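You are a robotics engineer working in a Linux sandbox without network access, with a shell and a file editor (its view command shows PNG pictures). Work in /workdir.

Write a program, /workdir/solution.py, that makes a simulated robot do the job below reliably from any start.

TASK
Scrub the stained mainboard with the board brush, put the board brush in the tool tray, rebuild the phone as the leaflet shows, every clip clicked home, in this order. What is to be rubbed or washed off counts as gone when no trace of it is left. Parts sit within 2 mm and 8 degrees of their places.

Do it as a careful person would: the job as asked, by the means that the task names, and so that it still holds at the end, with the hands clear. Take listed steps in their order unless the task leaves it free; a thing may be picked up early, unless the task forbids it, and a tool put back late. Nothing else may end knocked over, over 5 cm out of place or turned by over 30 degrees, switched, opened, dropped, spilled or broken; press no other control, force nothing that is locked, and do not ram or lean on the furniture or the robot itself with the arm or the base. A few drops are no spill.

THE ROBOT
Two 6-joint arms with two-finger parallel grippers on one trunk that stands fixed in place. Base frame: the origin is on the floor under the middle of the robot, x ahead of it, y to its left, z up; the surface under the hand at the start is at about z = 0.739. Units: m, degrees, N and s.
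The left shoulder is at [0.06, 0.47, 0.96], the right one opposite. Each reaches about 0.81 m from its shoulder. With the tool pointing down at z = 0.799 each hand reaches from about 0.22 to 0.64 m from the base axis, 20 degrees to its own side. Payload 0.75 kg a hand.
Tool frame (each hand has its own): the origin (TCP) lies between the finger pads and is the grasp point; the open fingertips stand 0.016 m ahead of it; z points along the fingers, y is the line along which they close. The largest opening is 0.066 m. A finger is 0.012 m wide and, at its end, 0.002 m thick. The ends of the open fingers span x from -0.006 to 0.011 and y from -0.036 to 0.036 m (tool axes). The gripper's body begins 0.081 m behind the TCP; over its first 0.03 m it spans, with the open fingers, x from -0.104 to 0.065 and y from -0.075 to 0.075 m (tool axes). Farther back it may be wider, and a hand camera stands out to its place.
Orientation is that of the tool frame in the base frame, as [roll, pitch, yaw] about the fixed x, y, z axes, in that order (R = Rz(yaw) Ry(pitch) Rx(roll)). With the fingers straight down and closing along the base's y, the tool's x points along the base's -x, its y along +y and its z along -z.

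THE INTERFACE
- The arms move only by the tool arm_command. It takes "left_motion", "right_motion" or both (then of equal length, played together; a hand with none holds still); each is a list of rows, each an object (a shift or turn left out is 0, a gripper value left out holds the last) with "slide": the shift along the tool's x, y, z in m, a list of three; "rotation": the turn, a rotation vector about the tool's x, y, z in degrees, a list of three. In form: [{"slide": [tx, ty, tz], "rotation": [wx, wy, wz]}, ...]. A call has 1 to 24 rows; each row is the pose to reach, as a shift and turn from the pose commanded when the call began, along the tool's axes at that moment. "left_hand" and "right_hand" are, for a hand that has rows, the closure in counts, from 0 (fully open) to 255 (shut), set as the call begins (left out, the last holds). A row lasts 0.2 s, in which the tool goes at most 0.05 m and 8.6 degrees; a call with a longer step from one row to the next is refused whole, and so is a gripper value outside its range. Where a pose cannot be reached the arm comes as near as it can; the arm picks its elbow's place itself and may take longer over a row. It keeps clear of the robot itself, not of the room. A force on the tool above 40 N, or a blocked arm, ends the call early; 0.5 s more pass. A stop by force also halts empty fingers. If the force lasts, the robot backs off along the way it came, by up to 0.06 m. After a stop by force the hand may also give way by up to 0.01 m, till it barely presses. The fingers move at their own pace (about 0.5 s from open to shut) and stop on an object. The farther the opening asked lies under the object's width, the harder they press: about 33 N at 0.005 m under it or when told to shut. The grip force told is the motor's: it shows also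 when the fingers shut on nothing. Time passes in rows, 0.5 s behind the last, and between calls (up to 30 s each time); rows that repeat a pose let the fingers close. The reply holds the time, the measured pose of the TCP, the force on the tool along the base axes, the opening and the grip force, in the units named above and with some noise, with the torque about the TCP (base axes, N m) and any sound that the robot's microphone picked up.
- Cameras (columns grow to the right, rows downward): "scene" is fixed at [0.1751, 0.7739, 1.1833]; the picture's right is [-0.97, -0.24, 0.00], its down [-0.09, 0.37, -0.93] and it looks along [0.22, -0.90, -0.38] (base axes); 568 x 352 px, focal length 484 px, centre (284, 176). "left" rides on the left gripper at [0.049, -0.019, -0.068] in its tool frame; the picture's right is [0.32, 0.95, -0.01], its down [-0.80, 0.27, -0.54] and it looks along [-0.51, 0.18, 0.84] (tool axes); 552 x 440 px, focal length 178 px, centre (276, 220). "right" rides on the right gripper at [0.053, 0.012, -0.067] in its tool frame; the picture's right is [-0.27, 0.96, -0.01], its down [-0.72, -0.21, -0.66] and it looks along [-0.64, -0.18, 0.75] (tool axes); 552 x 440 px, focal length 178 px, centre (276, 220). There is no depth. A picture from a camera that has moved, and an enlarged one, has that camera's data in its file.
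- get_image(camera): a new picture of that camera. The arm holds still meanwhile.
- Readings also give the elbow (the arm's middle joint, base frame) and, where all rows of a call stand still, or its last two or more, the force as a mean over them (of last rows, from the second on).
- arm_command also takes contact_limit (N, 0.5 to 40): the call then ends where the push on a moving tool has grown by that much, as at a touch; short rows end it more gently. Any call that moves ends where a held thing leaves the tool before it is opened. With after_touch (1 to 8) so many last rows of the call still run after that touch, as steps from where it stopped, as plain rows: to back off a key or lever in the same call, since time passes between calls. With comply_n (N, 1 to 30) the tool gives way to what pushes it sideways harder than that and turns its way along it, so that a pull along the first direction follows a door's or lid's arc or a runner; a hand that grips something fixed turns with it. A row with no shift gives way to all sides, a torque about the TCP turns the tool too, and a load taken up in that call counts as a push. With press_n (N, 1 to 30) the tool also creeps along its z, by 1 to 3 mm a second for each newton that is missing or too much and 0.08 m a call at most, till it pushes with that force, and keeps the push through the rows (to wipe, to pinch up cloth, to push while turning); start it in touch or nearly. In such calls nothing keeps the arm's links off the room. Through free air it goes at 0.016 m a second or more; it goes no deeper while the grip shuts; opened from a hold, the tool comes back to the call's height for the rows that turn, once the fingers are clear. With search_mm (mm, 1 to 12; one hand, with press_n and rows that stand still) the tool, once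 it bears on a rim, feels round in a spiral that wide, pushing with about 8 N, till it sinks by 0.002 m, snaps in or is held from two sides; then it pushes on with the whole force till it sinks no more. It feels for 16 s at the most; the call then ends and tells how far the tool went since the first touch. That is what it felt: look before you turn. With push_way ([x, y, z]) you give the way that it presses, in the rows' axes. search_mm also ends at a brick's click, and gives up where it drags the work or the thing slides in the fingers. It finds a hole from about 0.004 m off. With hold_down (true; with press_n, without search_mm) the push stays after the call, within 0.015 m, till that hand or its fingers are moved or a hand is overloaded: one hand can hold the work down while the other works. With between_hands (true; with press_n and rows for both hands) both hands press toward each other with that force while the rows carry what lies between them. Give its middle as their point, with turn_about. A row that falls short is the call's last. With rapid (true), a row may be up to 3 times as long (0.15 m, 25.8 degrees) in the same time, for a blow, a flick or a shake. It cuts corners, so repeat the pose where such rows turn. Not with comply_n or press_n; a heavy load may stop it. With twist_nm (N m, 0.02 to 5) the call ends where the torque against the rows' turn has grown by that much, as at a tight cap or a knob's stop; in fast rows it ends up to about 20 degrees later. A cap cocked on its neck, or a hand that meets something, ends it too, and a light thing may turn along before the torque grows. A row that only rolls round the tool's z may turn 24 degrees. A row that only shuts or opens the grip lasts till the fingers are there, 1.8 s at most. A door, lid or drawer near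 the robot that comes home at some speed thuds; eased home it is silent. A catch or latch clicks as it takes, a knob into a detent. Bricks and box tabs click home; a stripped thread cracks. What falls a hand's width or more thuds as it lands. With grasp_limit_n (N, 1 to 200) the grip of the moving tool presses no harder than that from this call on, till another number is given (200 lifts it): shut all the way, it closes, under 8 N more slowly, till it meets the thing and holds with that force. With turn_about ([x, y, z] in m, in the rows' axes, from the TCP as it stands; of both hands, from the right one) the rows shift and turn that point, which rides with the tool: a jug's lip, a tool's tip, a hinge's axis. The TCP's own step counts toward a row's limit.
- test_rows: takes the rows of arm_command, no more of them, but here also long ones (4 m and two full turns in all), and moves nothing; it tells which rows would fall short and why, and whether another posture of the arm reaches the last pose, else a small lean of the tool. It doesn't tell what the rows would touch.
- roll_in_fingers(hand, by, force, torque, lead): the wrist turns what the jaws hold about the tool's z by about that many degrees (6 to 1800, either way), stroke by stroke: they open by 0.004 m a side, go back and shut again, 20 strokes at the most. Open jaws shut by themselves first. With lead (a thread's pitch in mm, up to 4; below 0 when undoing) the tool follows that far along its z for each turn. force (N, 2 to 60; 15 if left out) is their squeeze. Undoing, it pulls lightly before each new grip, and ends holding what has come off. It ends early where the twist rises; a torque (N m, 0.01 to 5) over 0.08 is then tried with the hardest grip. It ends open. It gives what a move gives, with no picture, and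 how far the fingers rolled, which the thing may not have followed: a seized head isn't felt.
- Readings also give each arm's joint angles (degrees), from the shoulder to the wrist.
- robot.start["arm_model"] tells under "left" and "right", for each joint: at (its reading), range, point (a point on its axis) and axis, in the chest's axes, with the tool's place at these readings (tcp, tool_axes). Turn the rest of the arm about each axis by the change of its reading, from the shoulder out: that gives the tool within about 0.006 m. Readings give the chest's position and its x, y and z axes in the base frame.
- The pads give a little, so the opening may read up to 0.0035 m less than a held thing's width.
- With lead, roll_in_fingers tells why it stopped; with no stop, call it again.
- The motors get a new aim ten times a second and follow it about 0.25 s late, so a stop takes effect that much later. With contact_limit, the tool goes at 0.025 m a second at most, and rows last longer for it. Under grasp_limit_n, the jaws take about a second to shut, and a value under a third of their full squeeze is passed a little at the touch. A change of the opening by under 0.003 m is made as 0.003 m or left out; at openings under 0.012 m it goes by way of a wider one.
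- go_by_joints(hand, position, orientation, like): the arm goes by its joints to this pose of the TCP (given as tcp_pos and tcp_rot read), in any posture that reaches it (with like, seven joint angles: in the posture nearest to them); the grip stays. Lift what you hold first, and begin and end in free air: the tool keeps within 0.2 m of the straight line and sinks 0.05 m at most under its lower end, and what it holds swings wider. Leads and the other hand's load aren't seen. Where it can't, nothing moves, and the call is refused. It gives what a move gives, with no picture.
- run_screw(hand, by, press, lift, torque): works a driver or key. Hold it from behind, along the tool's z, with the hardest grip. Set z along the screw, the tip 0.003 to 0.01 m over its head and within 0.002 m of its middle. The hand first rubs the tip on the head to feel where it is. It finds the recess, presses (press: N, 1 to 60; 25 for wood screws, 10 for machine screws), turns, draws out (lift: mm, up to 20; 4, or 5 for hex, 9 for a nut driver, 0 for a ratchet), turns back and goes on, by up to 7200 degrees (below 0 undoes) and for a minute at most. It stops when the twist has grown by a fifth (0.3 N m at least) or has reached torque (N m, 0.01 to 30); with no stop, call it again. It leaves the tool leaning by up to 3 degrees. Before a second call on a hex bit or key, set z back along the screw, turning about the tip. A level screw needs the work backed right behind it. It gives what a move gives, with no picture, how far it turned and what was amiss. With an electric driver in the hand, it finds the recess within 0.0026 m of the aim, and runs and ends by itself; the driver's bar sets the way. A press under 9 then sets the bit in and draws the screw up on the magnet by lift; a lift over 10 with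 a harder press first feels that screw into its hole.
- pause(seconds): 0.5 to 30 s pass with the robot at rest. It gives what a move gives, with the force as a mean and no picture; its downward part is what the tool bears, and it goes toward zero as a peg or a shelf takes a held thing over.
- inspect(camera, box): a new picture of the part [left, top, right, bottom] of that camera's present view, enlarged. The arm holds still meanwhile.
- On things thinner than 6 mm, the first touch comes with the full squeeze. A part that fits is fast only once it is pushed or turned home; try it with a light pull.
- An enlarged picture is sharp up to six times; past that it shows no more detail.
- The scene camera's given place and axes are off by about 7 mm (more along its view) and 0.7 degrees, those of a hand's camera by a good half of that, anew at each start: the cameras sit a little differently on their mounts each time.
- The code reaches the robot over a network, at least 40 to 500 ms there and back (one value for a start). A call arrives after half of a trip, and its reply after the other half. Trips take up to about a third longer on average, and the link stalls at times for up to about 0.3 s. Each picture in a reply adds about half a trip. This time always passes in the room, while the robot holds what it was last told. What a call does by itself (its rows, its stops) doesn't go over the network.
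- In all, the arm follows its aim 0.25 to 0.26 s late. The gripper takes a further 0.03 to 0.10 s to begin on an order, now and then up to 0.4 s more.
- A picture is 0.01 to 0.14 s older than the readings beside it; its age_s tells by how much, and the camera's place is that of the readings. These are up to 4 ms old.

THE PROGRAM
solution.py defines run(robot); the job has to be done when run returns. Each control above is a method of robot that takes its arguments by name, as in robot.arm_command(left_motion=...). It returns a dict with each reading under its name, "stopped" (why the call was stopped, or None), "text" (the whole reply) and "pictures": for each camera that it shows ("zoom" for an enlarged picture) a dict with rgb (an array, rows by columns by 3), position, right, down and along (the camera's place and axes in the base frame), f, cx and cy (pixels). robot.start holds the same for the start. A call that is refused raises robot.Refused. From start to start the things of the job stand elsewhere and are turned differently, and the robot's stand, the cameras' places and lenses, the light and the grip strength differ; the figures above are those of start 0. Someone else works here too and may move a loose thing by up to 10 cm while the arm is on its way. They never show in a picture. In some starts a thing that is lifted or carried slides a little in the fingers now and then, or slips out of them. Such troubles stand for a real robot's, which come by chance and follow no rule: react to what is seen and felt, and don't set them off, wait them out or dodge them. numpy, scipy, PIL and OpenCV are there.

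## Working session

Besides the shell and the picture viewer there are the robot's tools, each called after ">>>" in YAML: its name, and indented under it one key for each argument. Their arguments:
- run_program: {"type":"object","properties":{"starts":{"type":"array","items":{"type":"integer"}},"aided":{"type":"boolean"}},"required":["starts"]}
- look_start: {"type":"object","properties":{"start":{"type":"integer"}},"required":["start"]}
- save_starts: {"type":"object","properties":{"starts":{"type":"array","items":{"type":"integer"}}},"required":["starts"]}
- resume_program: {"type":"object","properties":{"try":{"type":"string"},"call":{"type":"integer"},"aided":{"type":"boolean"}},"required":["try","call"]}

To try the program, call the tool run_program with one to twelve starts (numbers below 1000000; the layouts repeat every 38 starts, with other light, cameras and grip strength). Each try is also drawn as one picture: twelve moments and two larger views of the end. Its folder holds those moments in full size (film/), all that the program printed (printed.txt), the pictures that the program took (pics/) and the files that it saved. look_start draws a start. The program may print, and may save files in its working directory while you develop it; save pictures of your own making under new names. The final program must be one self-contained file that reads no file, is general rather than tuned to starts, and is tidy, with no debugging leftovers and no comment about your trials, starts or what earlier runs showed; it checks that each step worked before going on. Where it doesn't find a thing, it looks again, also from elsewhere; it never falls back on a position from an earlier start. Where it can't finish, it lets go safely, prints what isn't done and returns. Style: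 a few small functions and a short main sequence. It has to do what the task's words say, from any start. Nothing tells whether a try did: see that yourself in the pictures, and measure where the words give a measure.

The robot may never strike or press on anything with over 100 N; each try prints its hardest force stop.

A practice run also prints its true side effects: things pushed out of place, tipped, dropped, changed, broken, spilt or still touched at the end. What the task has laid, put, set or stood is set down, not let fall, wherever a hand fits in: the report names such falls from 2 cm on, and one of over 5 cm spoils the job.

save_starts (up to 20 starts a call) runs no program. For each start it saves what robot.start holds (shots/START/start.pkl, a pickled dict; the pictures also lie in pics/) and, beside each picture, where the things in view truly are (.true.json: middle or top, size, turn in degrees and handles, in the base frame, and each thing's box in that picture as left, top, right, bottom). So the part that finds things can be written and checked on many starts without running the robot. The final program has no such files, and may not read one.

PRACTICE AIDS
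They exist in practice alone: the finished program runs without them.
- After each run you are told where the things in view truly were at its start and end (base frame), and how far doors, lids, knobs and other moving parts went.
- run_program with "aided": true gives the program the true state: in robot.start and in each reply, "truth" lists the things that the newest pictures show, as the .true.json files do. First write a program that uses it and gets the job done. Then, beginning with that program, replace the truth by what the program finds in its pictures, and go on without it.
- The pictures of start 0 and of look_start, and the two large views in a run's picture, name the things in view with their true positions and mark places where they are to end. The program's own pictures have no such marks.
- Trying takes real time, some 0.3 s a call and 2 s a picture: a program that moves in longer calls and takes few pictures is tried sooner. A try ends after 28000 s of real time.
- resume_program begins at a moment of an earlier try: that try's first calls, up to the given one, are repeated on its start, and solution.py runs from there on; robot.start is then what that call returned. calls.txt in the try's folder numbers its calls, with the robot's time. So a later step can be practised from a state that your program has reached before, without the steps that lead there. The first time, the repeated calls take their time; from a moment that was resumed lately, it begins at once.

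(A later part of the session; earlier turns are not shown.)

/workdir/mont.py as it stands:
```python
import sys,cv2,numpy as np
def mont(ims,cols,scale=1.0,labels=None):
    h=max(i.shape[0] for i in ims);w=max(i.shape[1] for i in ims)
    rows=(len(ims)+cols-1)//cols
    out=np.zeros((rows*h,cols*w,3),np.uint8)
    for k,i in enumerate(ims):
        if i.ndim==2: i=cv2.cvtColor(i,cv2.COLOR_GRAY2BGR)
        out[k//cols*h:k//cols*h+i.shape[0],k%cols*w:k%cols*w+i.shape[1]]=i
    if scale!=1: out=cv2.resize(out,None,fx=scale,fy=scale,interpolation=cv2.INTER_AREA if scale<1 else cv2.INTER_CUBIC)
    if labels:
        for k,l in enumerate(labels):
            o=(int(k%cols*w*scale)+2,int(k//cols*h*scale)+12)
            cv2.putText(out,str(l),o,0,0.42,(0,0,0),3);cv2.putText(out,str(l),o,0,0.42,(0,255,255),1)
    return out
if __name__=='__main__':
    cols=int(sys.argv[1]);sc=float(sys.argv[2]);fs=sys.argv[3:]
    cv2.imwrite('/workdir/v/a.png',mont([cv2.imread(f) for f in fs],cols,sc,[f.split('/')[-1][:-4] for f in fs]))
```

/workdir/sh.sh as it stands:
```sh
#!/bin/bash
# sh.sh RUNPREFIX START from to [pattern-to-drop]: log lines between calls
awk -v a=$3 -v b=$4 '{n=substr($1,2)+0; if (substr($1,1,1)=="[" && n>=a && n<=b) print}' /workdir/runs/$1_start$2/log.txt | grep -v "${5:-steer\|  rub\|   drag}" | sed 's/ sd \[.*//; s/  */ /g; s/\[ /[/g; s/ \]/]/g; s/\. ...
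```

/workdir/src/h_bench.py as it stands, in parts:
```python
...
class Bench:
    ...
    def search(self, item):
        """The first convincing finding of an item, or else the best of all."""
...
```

```bash
cd /workdir && for s in 304 309 314; do echo == $s; W=150 ./sh.sh 047 $s 190 1720 "steer\|   drag\|mainboard\|CHANGES\| fit \|INSPECT\|load \|rose\|before\|TEXT" | grep -v "  rub\| rub " | awk '/CHECKPOINT 1/{exit}{print}' | cut -c1-110; done
```

```text
== 304
[194] plan board brush left direct [-105 0 0.] [-71 0 50.] 12 cost 6.9
[221] SHUT board brush 12.4 of 12.0
[240] STATE 90
[265] plan board brush left direct [-72 15 0.] [-24 9 -38.] 6 cost 6.3
[295] SHUT board brush 4.8 of 6.0
[306] stains [1755]
[327] TROUBLE the board brush gives way in the fingers
[356] plan board brush left direct [-81 0 0.] [-24 -6 -38.] 6 cost 5.9
[382] SHUT board brush 4.8 of 6.0
[393] stains [778, 65]
[425] stains [0, 0]
== 309
[199] plan board brush left direct [-106 -10 0.] [-90 -10 50.] 12 cost 7.0
[227] SHUT board brush 12.4 of 12.0
[244] STATE 90
[297] plan board brush left direct [-96 0 0.] [-26 -6 38.] 6 cost 6.9
[320] TROUBLE the board brush is not where it was
[342] plan board brush left direct [-268 0 0.] [-199 6 38.] 6 cost 6.5
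[372] SHUT board brush 4.9 of 6.0
[383] stains [1870]
[415] stains [259]
[438] TROUBLE the board brush gives way in the fingers
[467] plan board brush left direct [-44 0 0.] [-199 6 38.] 6 cost 6.7
[516] TROUBLE the fingers do not get round the board brush
[538] plan board brush right STOP [-224 10 0.] [-238 10 0.] 6 cost 7.6
[564] SHUT board brush 5.2 of 6.0
[585] plan board brush left direct [-58 0 0.] [-199 6 38.] 6 cost 6.6
[623] SHUT board brush 0.0 of 6.0
[623] TROUBLE the fingers missed the board brush
[646] plan board brush left direct [-56 5 0.] [-199 11 38.] 6 cost 8.7
[692] SHUT board brush 0.0 of 6.0
[692] TROUBLE the fingers missed the board brush
[791] plan board brush right STOP [-234 20 0.] [-249 20 0.] 6 cost 10.2
[817] SHUT board brush 4.9 of 6.0
[831] plan board brush left direct [-67 0 0.] [-199 6 38.] 6 cost 6.6
[873] SHUT board brush 0.0 of 6.0
[873] TROUBLE the fingers missed the board brush
[895] plan board brush left direct [-67 -10 0.] [-199 -4 38.] 6 cost 8.6
[929] SHUT board brush 5.0 of 6.0
[941] stains [0, 0]
[952] TROUBLE the board brush gives way in the fingers
[974] plan board brush left direct [-53 0 0.] [-199 6 38.] 6 cost 6.7
[1001] SHUT board brush 5.0 of 6.0
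[1012] stains [0, 0]
[1027] TROUBLE the board brush gives way in the fingers
[1031] TROUBLE stopped in row 12 (left hand): the held thing left the tool; the commanded pose is now the meas
[1053] plan board brush left direct [-77 5 0.] [-61 5 -48.] 13 cost 6.7
[1082] SHUT board brush 12.4 of 13.0
[1094] TROUBLE the board brush has rolled over
[1116] plan board brush left direct [-64 5 0.] [-68 5 -48.] 13 cost 6.5
[1139] SHUT board brush 12.2 of 13.0
[1151] TROUBLE the board brush has rolled over
[1173] plan board brush left direct [-71 5 0.] [-69 5 -48.] 13 cost 6.5
[1195] SHUT board brush 12.2 of 13.0
[1207] TROUBLE the board brush has rolled over
[1229] plan board brush left direct [-72 0 0.] [-62 0 -48.] 13 cost 6.4
[1252] SHUT board brush 12.2 of 13.0
[1263] TROUBLE the board brush has rolled over
[1285] plan board brush left direct [-63 0 0.] [-57 0 -48.] 13 cost 6.4
[1309] SHUT board brush 12.2 of 13.0
[1320] TROUBLE the board brush has rolled over
[1342] plan board brush left direct [-59 10 0.] [-72 10 -48.] 13 cost 6.6
[1366] SHUT board brush 12.2 of 13.0
[1378] TROUBLE the board brush has rolled over
[1401] plan board brush left direct [-77 0 0.] [-61 0 -48.] 13 cost 6.5
[1425] SHUT board brush 12.2 of 13.0
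[1436] TROUBLE the board brush has rolled over
[1451] plan board brush left direct [-59 0 0.] [-199 6 38.] 6 cost 6.8
[1478] SHUT board brush 5.0 of 6.0
[1489] stains [32, 0]
[1497] TROUBLE the board brush gives way in the fingers
[1537] plan board brush left direct [-60 0 0.] [-199 6 38.] 6 cost 6.8
[1562] SHUT board brush 5.0 of 6.0
[1574] stains [6, 0]
[1583] TROUBLE the board brush gives way in the fingers
[1613] plan board brush left direct [-39 15 0.] [-77 15 -48.] 13 cost 6.9
[1636] SHUT board brush 12.2 of 13.0
[1648] TROUBLE the board brush has rolled over
[1670] plan board brush left direct [-79 -5 0.] [-54 -5 -48.] 13 cost 6.5
[1693] SHUT board brush 12.2 of 13.0
[1704] TROUBLE the board brush has rolled over
== 314
[198] plan board brush left direct [-90 0 0.] [-64 0 50.] 12 cost 6.7
[222] SHUT board brush 12.6 of 12.0
[239] STATE -90
[264] plan board brush left direct [-56 15 0.] [-22 9 -38.] 6 cost 6.8
[278] TROUBLE the board brush is not where it was
[301] plan board brush right STOP [-243 0 0.] [-243 0 0.] 6 cost 6.8
[335] SHUT board brush 0.0 of 6.0
[335] TROUBLE the fingers missed the board brush
[360] plan board brush left direct [-65 10 0.] [-30 4 38.] 6 cost 8.0
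[384] SHUT board brush 4.7 of 6.0
[395] stains [1405, 1839]
[428] stains [0, 0]
```

```bash
cd /workdir && grep -n -i "brush\|BRISTLES" src/b_shapes.py | cut -c1-220; grep -n -A8 '"board brush"' src/b_shapes.py | cut -c1-200 | head -40; cat t54.py
```

```text
221:BRUSH_PLAN = [np.r_[side, side[::-1] * [1, -1]] for side in (
225:BRUSH_PROFILE = polygon(-89.4, 6.5, -85, 7.9, -70, 9.8, -50, 11.4, -11, 13.4, 2, 15.2, 45, 15.9, 80, 15.3, 89.4, 14,
228:BRUSH_SIDES = {     # by how far it has rolled
229:    0: [(part, None, top, ORANGE) for part, top in zip(BRUSH_PLAN, (13.5, 10.6, 7.6))]
231:    180: [(part, None, 6, ORANGE) for part in BRUSH_PLAN] + [(rect(64, 88, -4.5, 4.5, 3), None, 14, PLATE)],
232:    **{90 * side: [(BRUSH_PROFILE * [1, -side], None, 7.5, ORANGE), (rect(64, 88, -9, 2) * [1, -side], None, 10, PLATE)]
234:PRISMS["board brush"] = BRUSH_SIDES[0]
235:BRISTLES = {0: pose([81, 0, 0.3], -3 * Y),     # where they bear: with their edge, if the brush was found on its side
234:PRISMS["board brush"] = BRUSH_SIDES[0]
235-BRISTLES = {0: pose([81, 0, 0.3], -3 * Y),     # where they bear: with their edge, if the brush was found on its side
236-            **{90 * side: pose([81, 9 * side, 1.5], 38 * side * X) @ spin(-5 * Y) for side in (-1, 1)}}
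237-BOARD_MIDDLE = np.array([-11, -9.5, 3.1])
from off import *
from mont import mont
import re
board=phone_parts()[5];ims=[]
for d in sorted(glob.glob('runs/%s_*'%sys.argv[1])):
    r=d[5:];L,P,F=views(r)
    fs=[f for f,l in F.items() if 'mainb' in l[2] and l[13] is False and l[3][0]<200]
    for f in (fs[0],fs[-1]):
        l=F[f]
        v=mkview(P,l[3],l[4]);T=l[5]@nudge(l[7])
        big=np.uint8((top_view(v,T@pose(2.5*Z),36,0.125*2)[0][...,::-1]-12).clip(0,255))[:220,:200]
        big=np.uint8((big*(200/np.percentile(big,90))).clip(0,255)).copy()
        cv2.putText(big,r[-3:],(150,210),0,.5,(0,0,255))
        ims.append(big)
    ck(r,2);t=DEBUG.truth['stained mainboard']
print(t)
cv2.imwrite('v/a.png',mont(ims,8,1))
```

```bash
cd /workdir && W=150 ./sh.sh 047 316 545 700 "steer\|  rub\|   drag\|CHANGES"; W=150 ./sh.sh 047 316 1095 1175 "  rub\|   drag\|CHANGES"
```

```text
[557] load 0.54 0.78
[557] fit 67 l selfie held q 0.78 s 1.5 [-0.16 4.33 3.18 12.85 1.23 -0.32]
[557] fit 68 l phone frame q 0.47 s 2.8 [1.69 -0.1 -0.56 0.02 0.09 0.07]
[557] hover [-0.57 2.54 5.27 12.9 -0.58 0.04] [-0.9 0 -2.2]
[563] load 0.27 0.54
[563] fit 69 l selfie held q 0.54 s 3.1 [-0.26 3.07 9.48 -4.63 0.57 -0.15]
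[563] fit 70 l phone frame q 0.80 s 2.1 [0.47 0.01 0.98 0.04 -0.18 -0.07]
[563] hover [0.02 2.58 13.59 -5.92 1.19 0.24] [12.5 -5.1 -4.5]
[572] load 0.10 0.77
[572] fit 71 l selfie held q 0.77 s 3.0 [1.26 -7.72 -7.79 4.67 2.02 -1.79]
[572] fit 72 l phone frame q 0.54 s 3.2 [-0.12 -0.63 -0.69 0.03 0.12 0.06]
[572] hover [1.93 -3.6 7.04 3.77 1.4 -1.32] [8.7 -4.1 -2.3]
[578] fit 73 l phone frame q 0.58 s 2.4 [0.33 0.39 2.18 0.04 -0.21 0.16]
[582] fit 74 l phone frame q 0.66 s 2.4 [-1.21 0.07 0.72 -0.05 0 -0.01]
[586] fit 75 l phone frame q 0.55 s 1.9 [-0.75 -0.43 0.42 -0.05 -0.02 0.05]
[586] MISFIT 76 selfie q 0.52 c 0.00 [2.8 1.9 2.2 -1.4 -0.4 -0.1] [-64.4 9 5 -91.] tilt 0
[590] fit 77 l phone frame q 0.68 s 1.2 [-0.39 -0.26 -0.27 -0.01 0.06 -0.01]
[594] fit 78 l phone frame q 0.64 s 2.7 [0.19 -0.04 0.54 -0.01 -0 0.]
[610] touch left [1.36 -0.29 2.09] height 2.03
[616] fit 79 l phone frame q 0.57 s 1.2 [0.38 0.56 -0.1 -0.01 -0.04 -0.27]
[620] fit 80 l phone frame q 0.55 s 1.4 [0.56 0.27 -0.2 0.03 -0.03 -0.06]
[624] fit 81 l phone frame q 0.58 s 1.7 [0.93 -0 -0.83 -0.07 0.03 -0.06]
[624] MISFIT 82 selfie q 0.35 c 0.00 [2.4 1.6 1.6 4.3 -13.7 -1.5] [-65.5 8 2 -85.] tilt 32
[628] fit 83 l phone frame q 0.72 s 0.5 [0.15 0.15 -0.2 -0 0.01 0.01]
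[632] fit 84 l phone frame q 0.65 s 2.8 [0.36 -0.11 0.45 0.01 0.01 0.03]
[646] touch left [-0.33 0.99 -4.33] height -4.28
[651] fit 85 l phone frame q 0.56 s 1.3 [-0.64 -0.3 -0.02 -0.04 -0.01 0.27]
[655] fit 86 l phone frame q 0.68 s 1.5 [0.33 0.28 0.16 0.01 -0.01 -0.06]
[660] fit 87 l phone frame q 0.59 s 1.7 [0.8 -0.13 -0.75 -0.05 -0.01 -0.05]
[660] MISFIT 88 selfie q 0.31 c 0.18 [-0.4 -0.8 2.9 9.8 0.2 0.2] [-176.2 189.9 -20 -12.] tilt 180
[660] TROUBLE the selfie is not at its seat
[667] fit 89 l phone frame q 0.72 s 2.0 [-0.37 0.18 -0.61 -0.03 0.06 0.02]
[671] fit 90 l phone frame q 0.65 s 3.1 [0.7 0.03 0.35 0 -0.03 -0.06]
[671] INSPECT 91 selfie h51 score 0.82 like 2 [554.6 11.2 24.7] off 23 tilt 129 yaw 93 true [737 158.] 180 -95.0
[675] fit 92 l phone frame q 0.65 s 1.6 [-0.46 0.1 0.54 0.01 -0.03 0.08]
[679] fit 93 l phone frame q 0.68 s 1.0 [0.34 0.01 -0.25 0.01 0.01 -0.06]
[679] INSPECT 94 selfie h51 score 0.81 like 4 [576.7 14 26.4] off 6 tilt 113 yaw -169 true [737 158.] 180 -95.0
[690] INSPECT 95 selfie h51 score 1.54 like 2 [743.2 151.6 4.] off 3 tilt 179 yaw 175 true [737 158.] 180 -95.0
[697] TROUBLE no arm can carry the selfie to its place
[1101] steer 6 from [-0.33 0.56 -0.84 0.04 0.18 0.1] to [-0.5 0.2 0.58 0.15 0.27 -0.34] q [41 55 59 4 37 -2.]
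[1103] touch left [0.09 -0.13 0.18] height 0.17
[1104] CHECKPOINT 4 earpiece cpu 243
[1110] INSPECT 135 earpiece h280 score 1.81 like 2 [686.6 134.4 10.4] off 5 tilt 1 yaw 90 true [679 140.] 0 -90.0
[1116] INSPECT 136 earpiece h53 score 1.71 like 2 [686.2 133.1 12.5] off 1 tilt 1 yaw 90 true [679 140.] 0 -90.0
[1123] plan earpiece left direct [0 50 0.] [7 50 -0.] 7.4 cost 8.8
[1132] fit 137 l earpiece q 0.66 s 0.7 [-1.39 -1.49 -0.53 0.01 0 0.75]
[1136] fit 138 l earpiece q 0.63 s 1.6 [0.91 -1.09 -0.04 0.11 -0.04 -0.69]
[1140] fit 139 l earpiece q 0.70 s 1.0 [-0.17 -0.37 0.3 0.01 -0.01 -0.4]
[1141] steer 1 from [0.91 1.15 0.27 0.27 -0.35 -0.28] to [0.15 -0.06 -1.23 -0.24 -0.04 -0.21] q [34 65 50 -51 35 74.]
[1143] FEEL earpiece 0.28 lean 50 left [-8.3 5.3 10.9]
[1147] fit 140 l earpiece q 0.70 s 0.6 [-0.17 -0.49 -0.09 0 0.01 -0.24]
[1155] steer 8 from [-0.49 0.79 0.11 -0.02 -0.16 -0.42] to [-0.65 0.7 -0.27 -0.26 -0.2 -0.24] q [34 66 49 -51 35 74.]
[1155] before [-0.38 -1.04 0.02 -0.39 0.06 0.1] low 1.12 [7.2 -3.8 -1.7]
[1156] SHUT earpiece 0.0 of 7.4
[1156] TROUBLE the fingers missed the earpiece
[1165] INSPECT 141 earpiece h53 score 1.57 like 2 [686.2 118.5 6.3] off 14 tilt 180 yaw -80 true [679 125.] 180 100.0
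[1172] TROUBLE no arm can carry the earpiece to its place
```

```bash
cd /workdir && W=170 ./sh.sh 047 316 495 573 "  rub\|   drag\|CHANGES"; cat mf.py; timeout 100 python3 -u mf.py 047 1 316:60,61,62,63,64,65,66,67,68,69,70,71
```

```text
[502] fit 57 l selfie q 0.68 s 0.5 [-0.88 -1.84 -1.04 0.02 -0 0.6]
[505] fit 58 l selfie q 0.60 s 0.5 [0.8 -1.02 -0 0.04 -0.05 -0.38]
[509] fit 59 l selfie q 0.61 s 0.4 [-0.18 -0.46 0.14 0.05 -0.02 -0.24]
[511] steer 2 from [-0.23 1.67 -1.84 0.66 0.18 -0.33] to [1.05 0.08 -0.63 0.06 -0.28 -0.23] q [29 59 60 -43 30 64.]
[513] FEEL selfie 0.38 lean 45 left [-6.7 4.3 11.4]
[517] fit 60 l selfie q 0.63 s 0.4 [-0.14 -0.3 -0.43 0.08 -0.02 -0.2]
[523] steer 6 from [0.11 1.88 -1.01 0.43 -0.2 0.25] to [-0.53 -0.06 -0.2 -0.21 0.51 0.17] q [29 60 60 -45 29 66.]
[523] before [-0.34 -0.12 0.21 0.13 -0.55 0.12] low 0.65 [7.9 -3.1 -3.5]
[524] SHUT selfie 7.0 of 7.8
[526] fit 61 l selfie held q 0.50 s 3.8 [-0.01 0.58 1.15 0.75 -0.26 -0.18]
[527] rose 19.2
[529] load 0.66 0.66
[529] fit 62 l selfie held q 0.66 s 0.8 [-0.03 0.41 0.26 -0.14 -0.13 -0.09]
[534] fit 63 l phone frame q 0.60 s 2.2 [-1.71 -1.93 -0.39 0.36 -0.31 -0.05]
[538] fit 64 l phone frame q 0.57 s 1.5 [-0.16 0.05 -0.2 0.01 0.02 0.05]
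[543] load 0.64 0.56
[543] fit 65 l selfie held q 0.64 s 1.6 [-0.24 2.87 0.7 -0.2 0 0.21]
[543] fit 66 l phone frame q 0.41 s 4.1 [2.9 0.36 -0.95 0.04 0.03 -0.32]
[555] steer 12 from [2.67 0.55 -2.34 -0.05 0.07 -0.44] to [0.46 0.08 0.66 -1.49 1.19 -0.23] q [30 63 50 54 47 -83.]
[557] load 0.54 0.78
[557] fit 67 l selfie held q 0.78 s 1.5 [-0.16 4.33 3.18 12.85 1.23 -0.32]
[557] fit 68 l phone frame q 0.47 s 2.8 [1.69 -0.1 -0.56 0.02 0.09 0.07]
[557] hover [-0.57 2.54 5.27 12.9 -0.58 0.04] [-0.9 0 -2.2]
[560] steer 2 from [1.29 -3.02 0.32 -0.03 -0.25 -0.2] to [0.12 -0.14 0.76 1.4 0.66 -0.3] q [27 64 57 81 48 -107.]
[563] load 0.27 0.54
[563] fit 69 l selfie held q 0.54 s 3.1 [-0.26 3.07 9.48 -4.63 0.57 -0.15]
[563] fit 70 l phone frame q 0.80 s 2.1 [0.47 0.01 0.98 0.04 -0.18 -0.07]
[563] hover [0.02 2.58 13.59 -5.92 1.19 0.24] [12.5 -5.1 -4.5]
[570] steer 6 from [2.2 0.5 0.24 -0.14 -0.19 -0.03] to [-0.06 -0.38 0.55 0.02 1.07 -0.52] q [28 63 56 72 45 -101.]
[572] load 0.10 0.77
[572] fit 71 l selfie held q 0.77 s 3.0 [1.26 -7.72 -7.79 4.67 2.02 -1.79]
[572] fit 72 l phone frame q 0.54 s 3.2 [-0.12 -0.63 -0.69 0.03 0.12 0.06]
[572] hover [1.93 -3.6 7.04 3.77 1.4 -1.32] [8.7 -4.1 -2.3]
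"""montage of fit pictures from several runs: python3 mf.py RUN scale start:ids ..."""
import sys,cv2,lg,numpy as np
from mont import mont
ims=[];sc=float(sys.argv[2])
for a in sys.argv[3:]:
    s,i=a.split(':');I=lg.ids(i)
    for l in lg.load('%s_start%s'%(sys.argv[1],s)):
        if l[0]=='fit' and l[1] in I:
            im=cv2.imdecode(l[10],1);ims.append(im[:150] if not im[150:].any() else im)
cv2.imwrite('v/a.png',mont(ims,min(len(ims),int(1600/300/sc)),sc))
```

View /workdir/v/a.png

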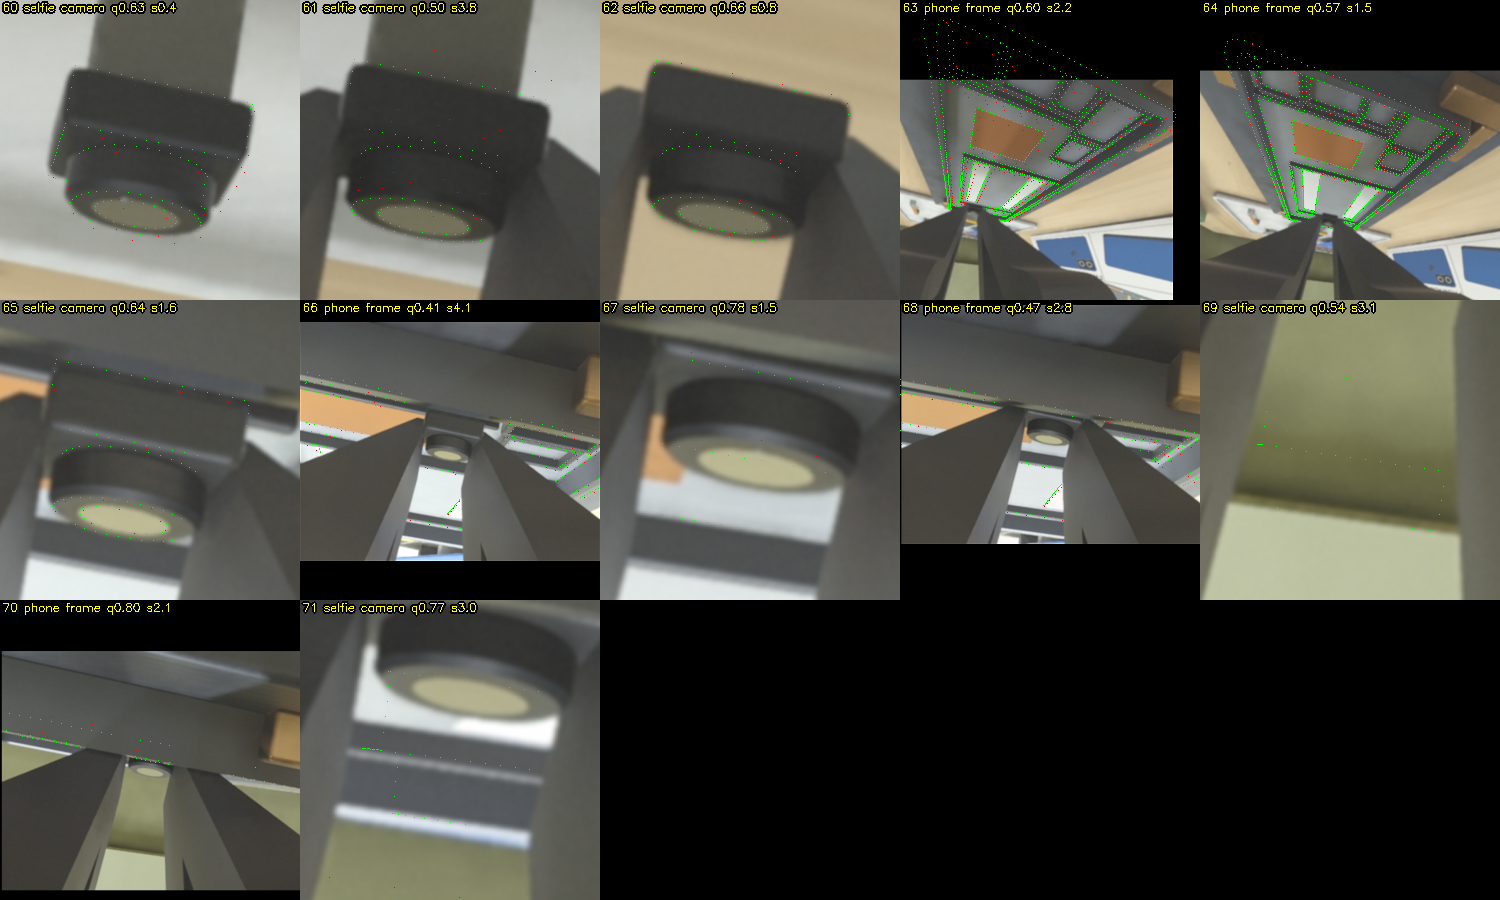

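```bash
cd /workdir && cat > t80.py <<'E'
"""outcome of each planned carry, by lean"""
import re,glob,sys,numpy as np,collections
R=[]
def nums(s): return [float(x) for x in re.findall(r'-?\d+\.?\d*',s)]
for run in sys.argv[1].split(','):
  for f in sorted(glob.glob('runs/%s_*/log.txt'%run)):
    cur=None;seen=collections.Counter();last=None
    for l in open(f):
        m=re.match(r'\[(\d+) \d+s\] INSPECT \d+ (.*?) (roll \S+ )?h\d+ score (\S+) like \d+ \[(.*?)\].* tilt (\d+)',l)
        if m and (last is None or float(m[4])>last[0]): last=(float(m[4]),nums(m[5]),int(m[6]))
        m=re.match(r'\[(\d+) \d+s\] plan (.*?) (left|right) (direct|STOP) \[(.*?)\] \[(.*?)\] (\S+) cost (\S+)',l)
        if m:
            cur=dict(run=f[5:8]+':'+f.split('start')[1].split('/')[0],call=int(m[1]),name=m[2],side=m[3],direct=m[4]=='direct',a=nums(m[5]),b=nums(m[6]),w=float(m[7]),cost=float(m[8]),stage='reach',out=None,nth=seen[m[2]],where=last,hover=[]);seen[m[2]]+=1;R.append(cur);last=None;continue
        if cur is None or cur['out']: continue
        if '] SHUT' in l: cur['stage']='shut'
        if '] before' in l: cur['before']=nums(l.split('before')[1])
        if '] rose' in l: cur['stage']='carry'
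        if '] hover' in l: cur['stage']='hover';cur['hover'].append(nums(l.split('hover')[1])[:6])
        if 'TROUBLE' in l: cur['out']=l.split('TROUBLE')[1].strip().replace(cur['name'],'X');cur['out']=re.sub(r'stopped in row \d+ \(\w+ hand\): ','',cur['out'])[:28]
        if 'MISFIT' in l:
            cur['out']='laid';cur['mis']=nums(l.split('[')[2].split(']')[0]);cur['q']=float(re.search(r' q (\S+)',l)[1])
        if 'INSPECT' in l or 'CHECKPOINT' in l: cur['out']='ok'
if __name__=='__main__':
    P=[r for r in R if 'brush' not in r['name']]
    small=lambda r:r['name'].split()[0] in('selfie','coin','earpiece','wide','main','fingerprint')
    for sm in (1,0):
      print('small' if sm else 'large')
      for lo,hi in((-50,-1),(0,14),(15,24),(25,32),(33,37),(38,42),(43,60)):
        S=[r for r in P if lo<=r['a'][1]<=hi and small(r)==sm and r['nth']==0]
        L=[r for r in P if lo<=r['b'][1]<=hi and small(r)==sm and r['out']=='laid']
        bad=[r for r in L if np.hypot(*r['mis'][:2])>1.5 or r['q']<.4]
        print(' lean',lo,hi,'first picks',len(S),'failed',dict(collections.Counter(r['out'] for r in S if r['stage'] in('reach','shut') and r['out'])),'| laid',len(L),'bad',len(bad),'median %.2f'%np.median([np.hypot(*r['mis'][:2]) for r in L] or [0]))
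E
timeout 120 python3 -u t80.py 042,043,044,046,047
```

```text
small
 lean -50 -1 first picks 26 failed {'the fingers do not get round': 1, 'the X is not where it was': 1} | laid 28 bad 0 median 0.30
 lean 0 14 first picks 46 failed {'the fingers missed the X': 2, 'the held thing left the tool': 1, 'the fingers do not get round': 1} | laid 25 bad 1 median 0.32
 lean 15 24 first picks 38 failed {'the fingers missed the X': 1, 'the held thing left the tool': 1, 'the force on the tool passed': 1} | laid 46 bad 1 median 0.42
 lean 25 32 first picks 67 failed {'the fingers missed the X': 1, 'the X is not where it was': 1, 'the held thing left the tool': 1, 'the fingers do not get round': 1} | laid 60 bad 4 median 0.40
 lean 33 37 first picks 14 failed {'the fingers missed the X': 2} | laid 22 bad 0 median 0.34
 lean 38 42 first picks 6 failed {'the held thing left the tool': 1, 'the fingers missed the X': 1} | laid 25 bad 1 median 0.41
 lean 43 60 first picks 19 failed {'the held thing left the tool': 1, 'the fingers missed the X': 2, 'the X is not where it was': 1} | laid 14 bad 3 median 0.60
large
 lean -50 -1 first picks 65 failed {'the held thing left the tool': 2, 'the fingers missed the X': 2, 'the fingers do not get round': 1, 'the X is not where it was': 1} | laid 75 bad 2 median 0.41
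 lean 0 14 first picks 122 failed {'the fingers missed the X': 2, 'the held thing left the tool': 1, 'the fingers do not get round': 1} | laid 64 bad 0 median 0.36
 lean 15 24 first picks 45 failed {'the force on the tool passed': 1} | laid 54 bad 3 median 0.38
 lean 25 32 first picks 16 failed {'the X is not where it was': 3} | laid 33 bad 2 median 0.41
 lean 33 37 first picks 7 failed {} | laid 16 bad 1 median 0.32
 lean 38 42 first picks 3 failed {} | laid 5 bad 1 median 0.32
 lean 43 60 first picks 6 failed {} | laid 11 bad 1 median 0.50
```

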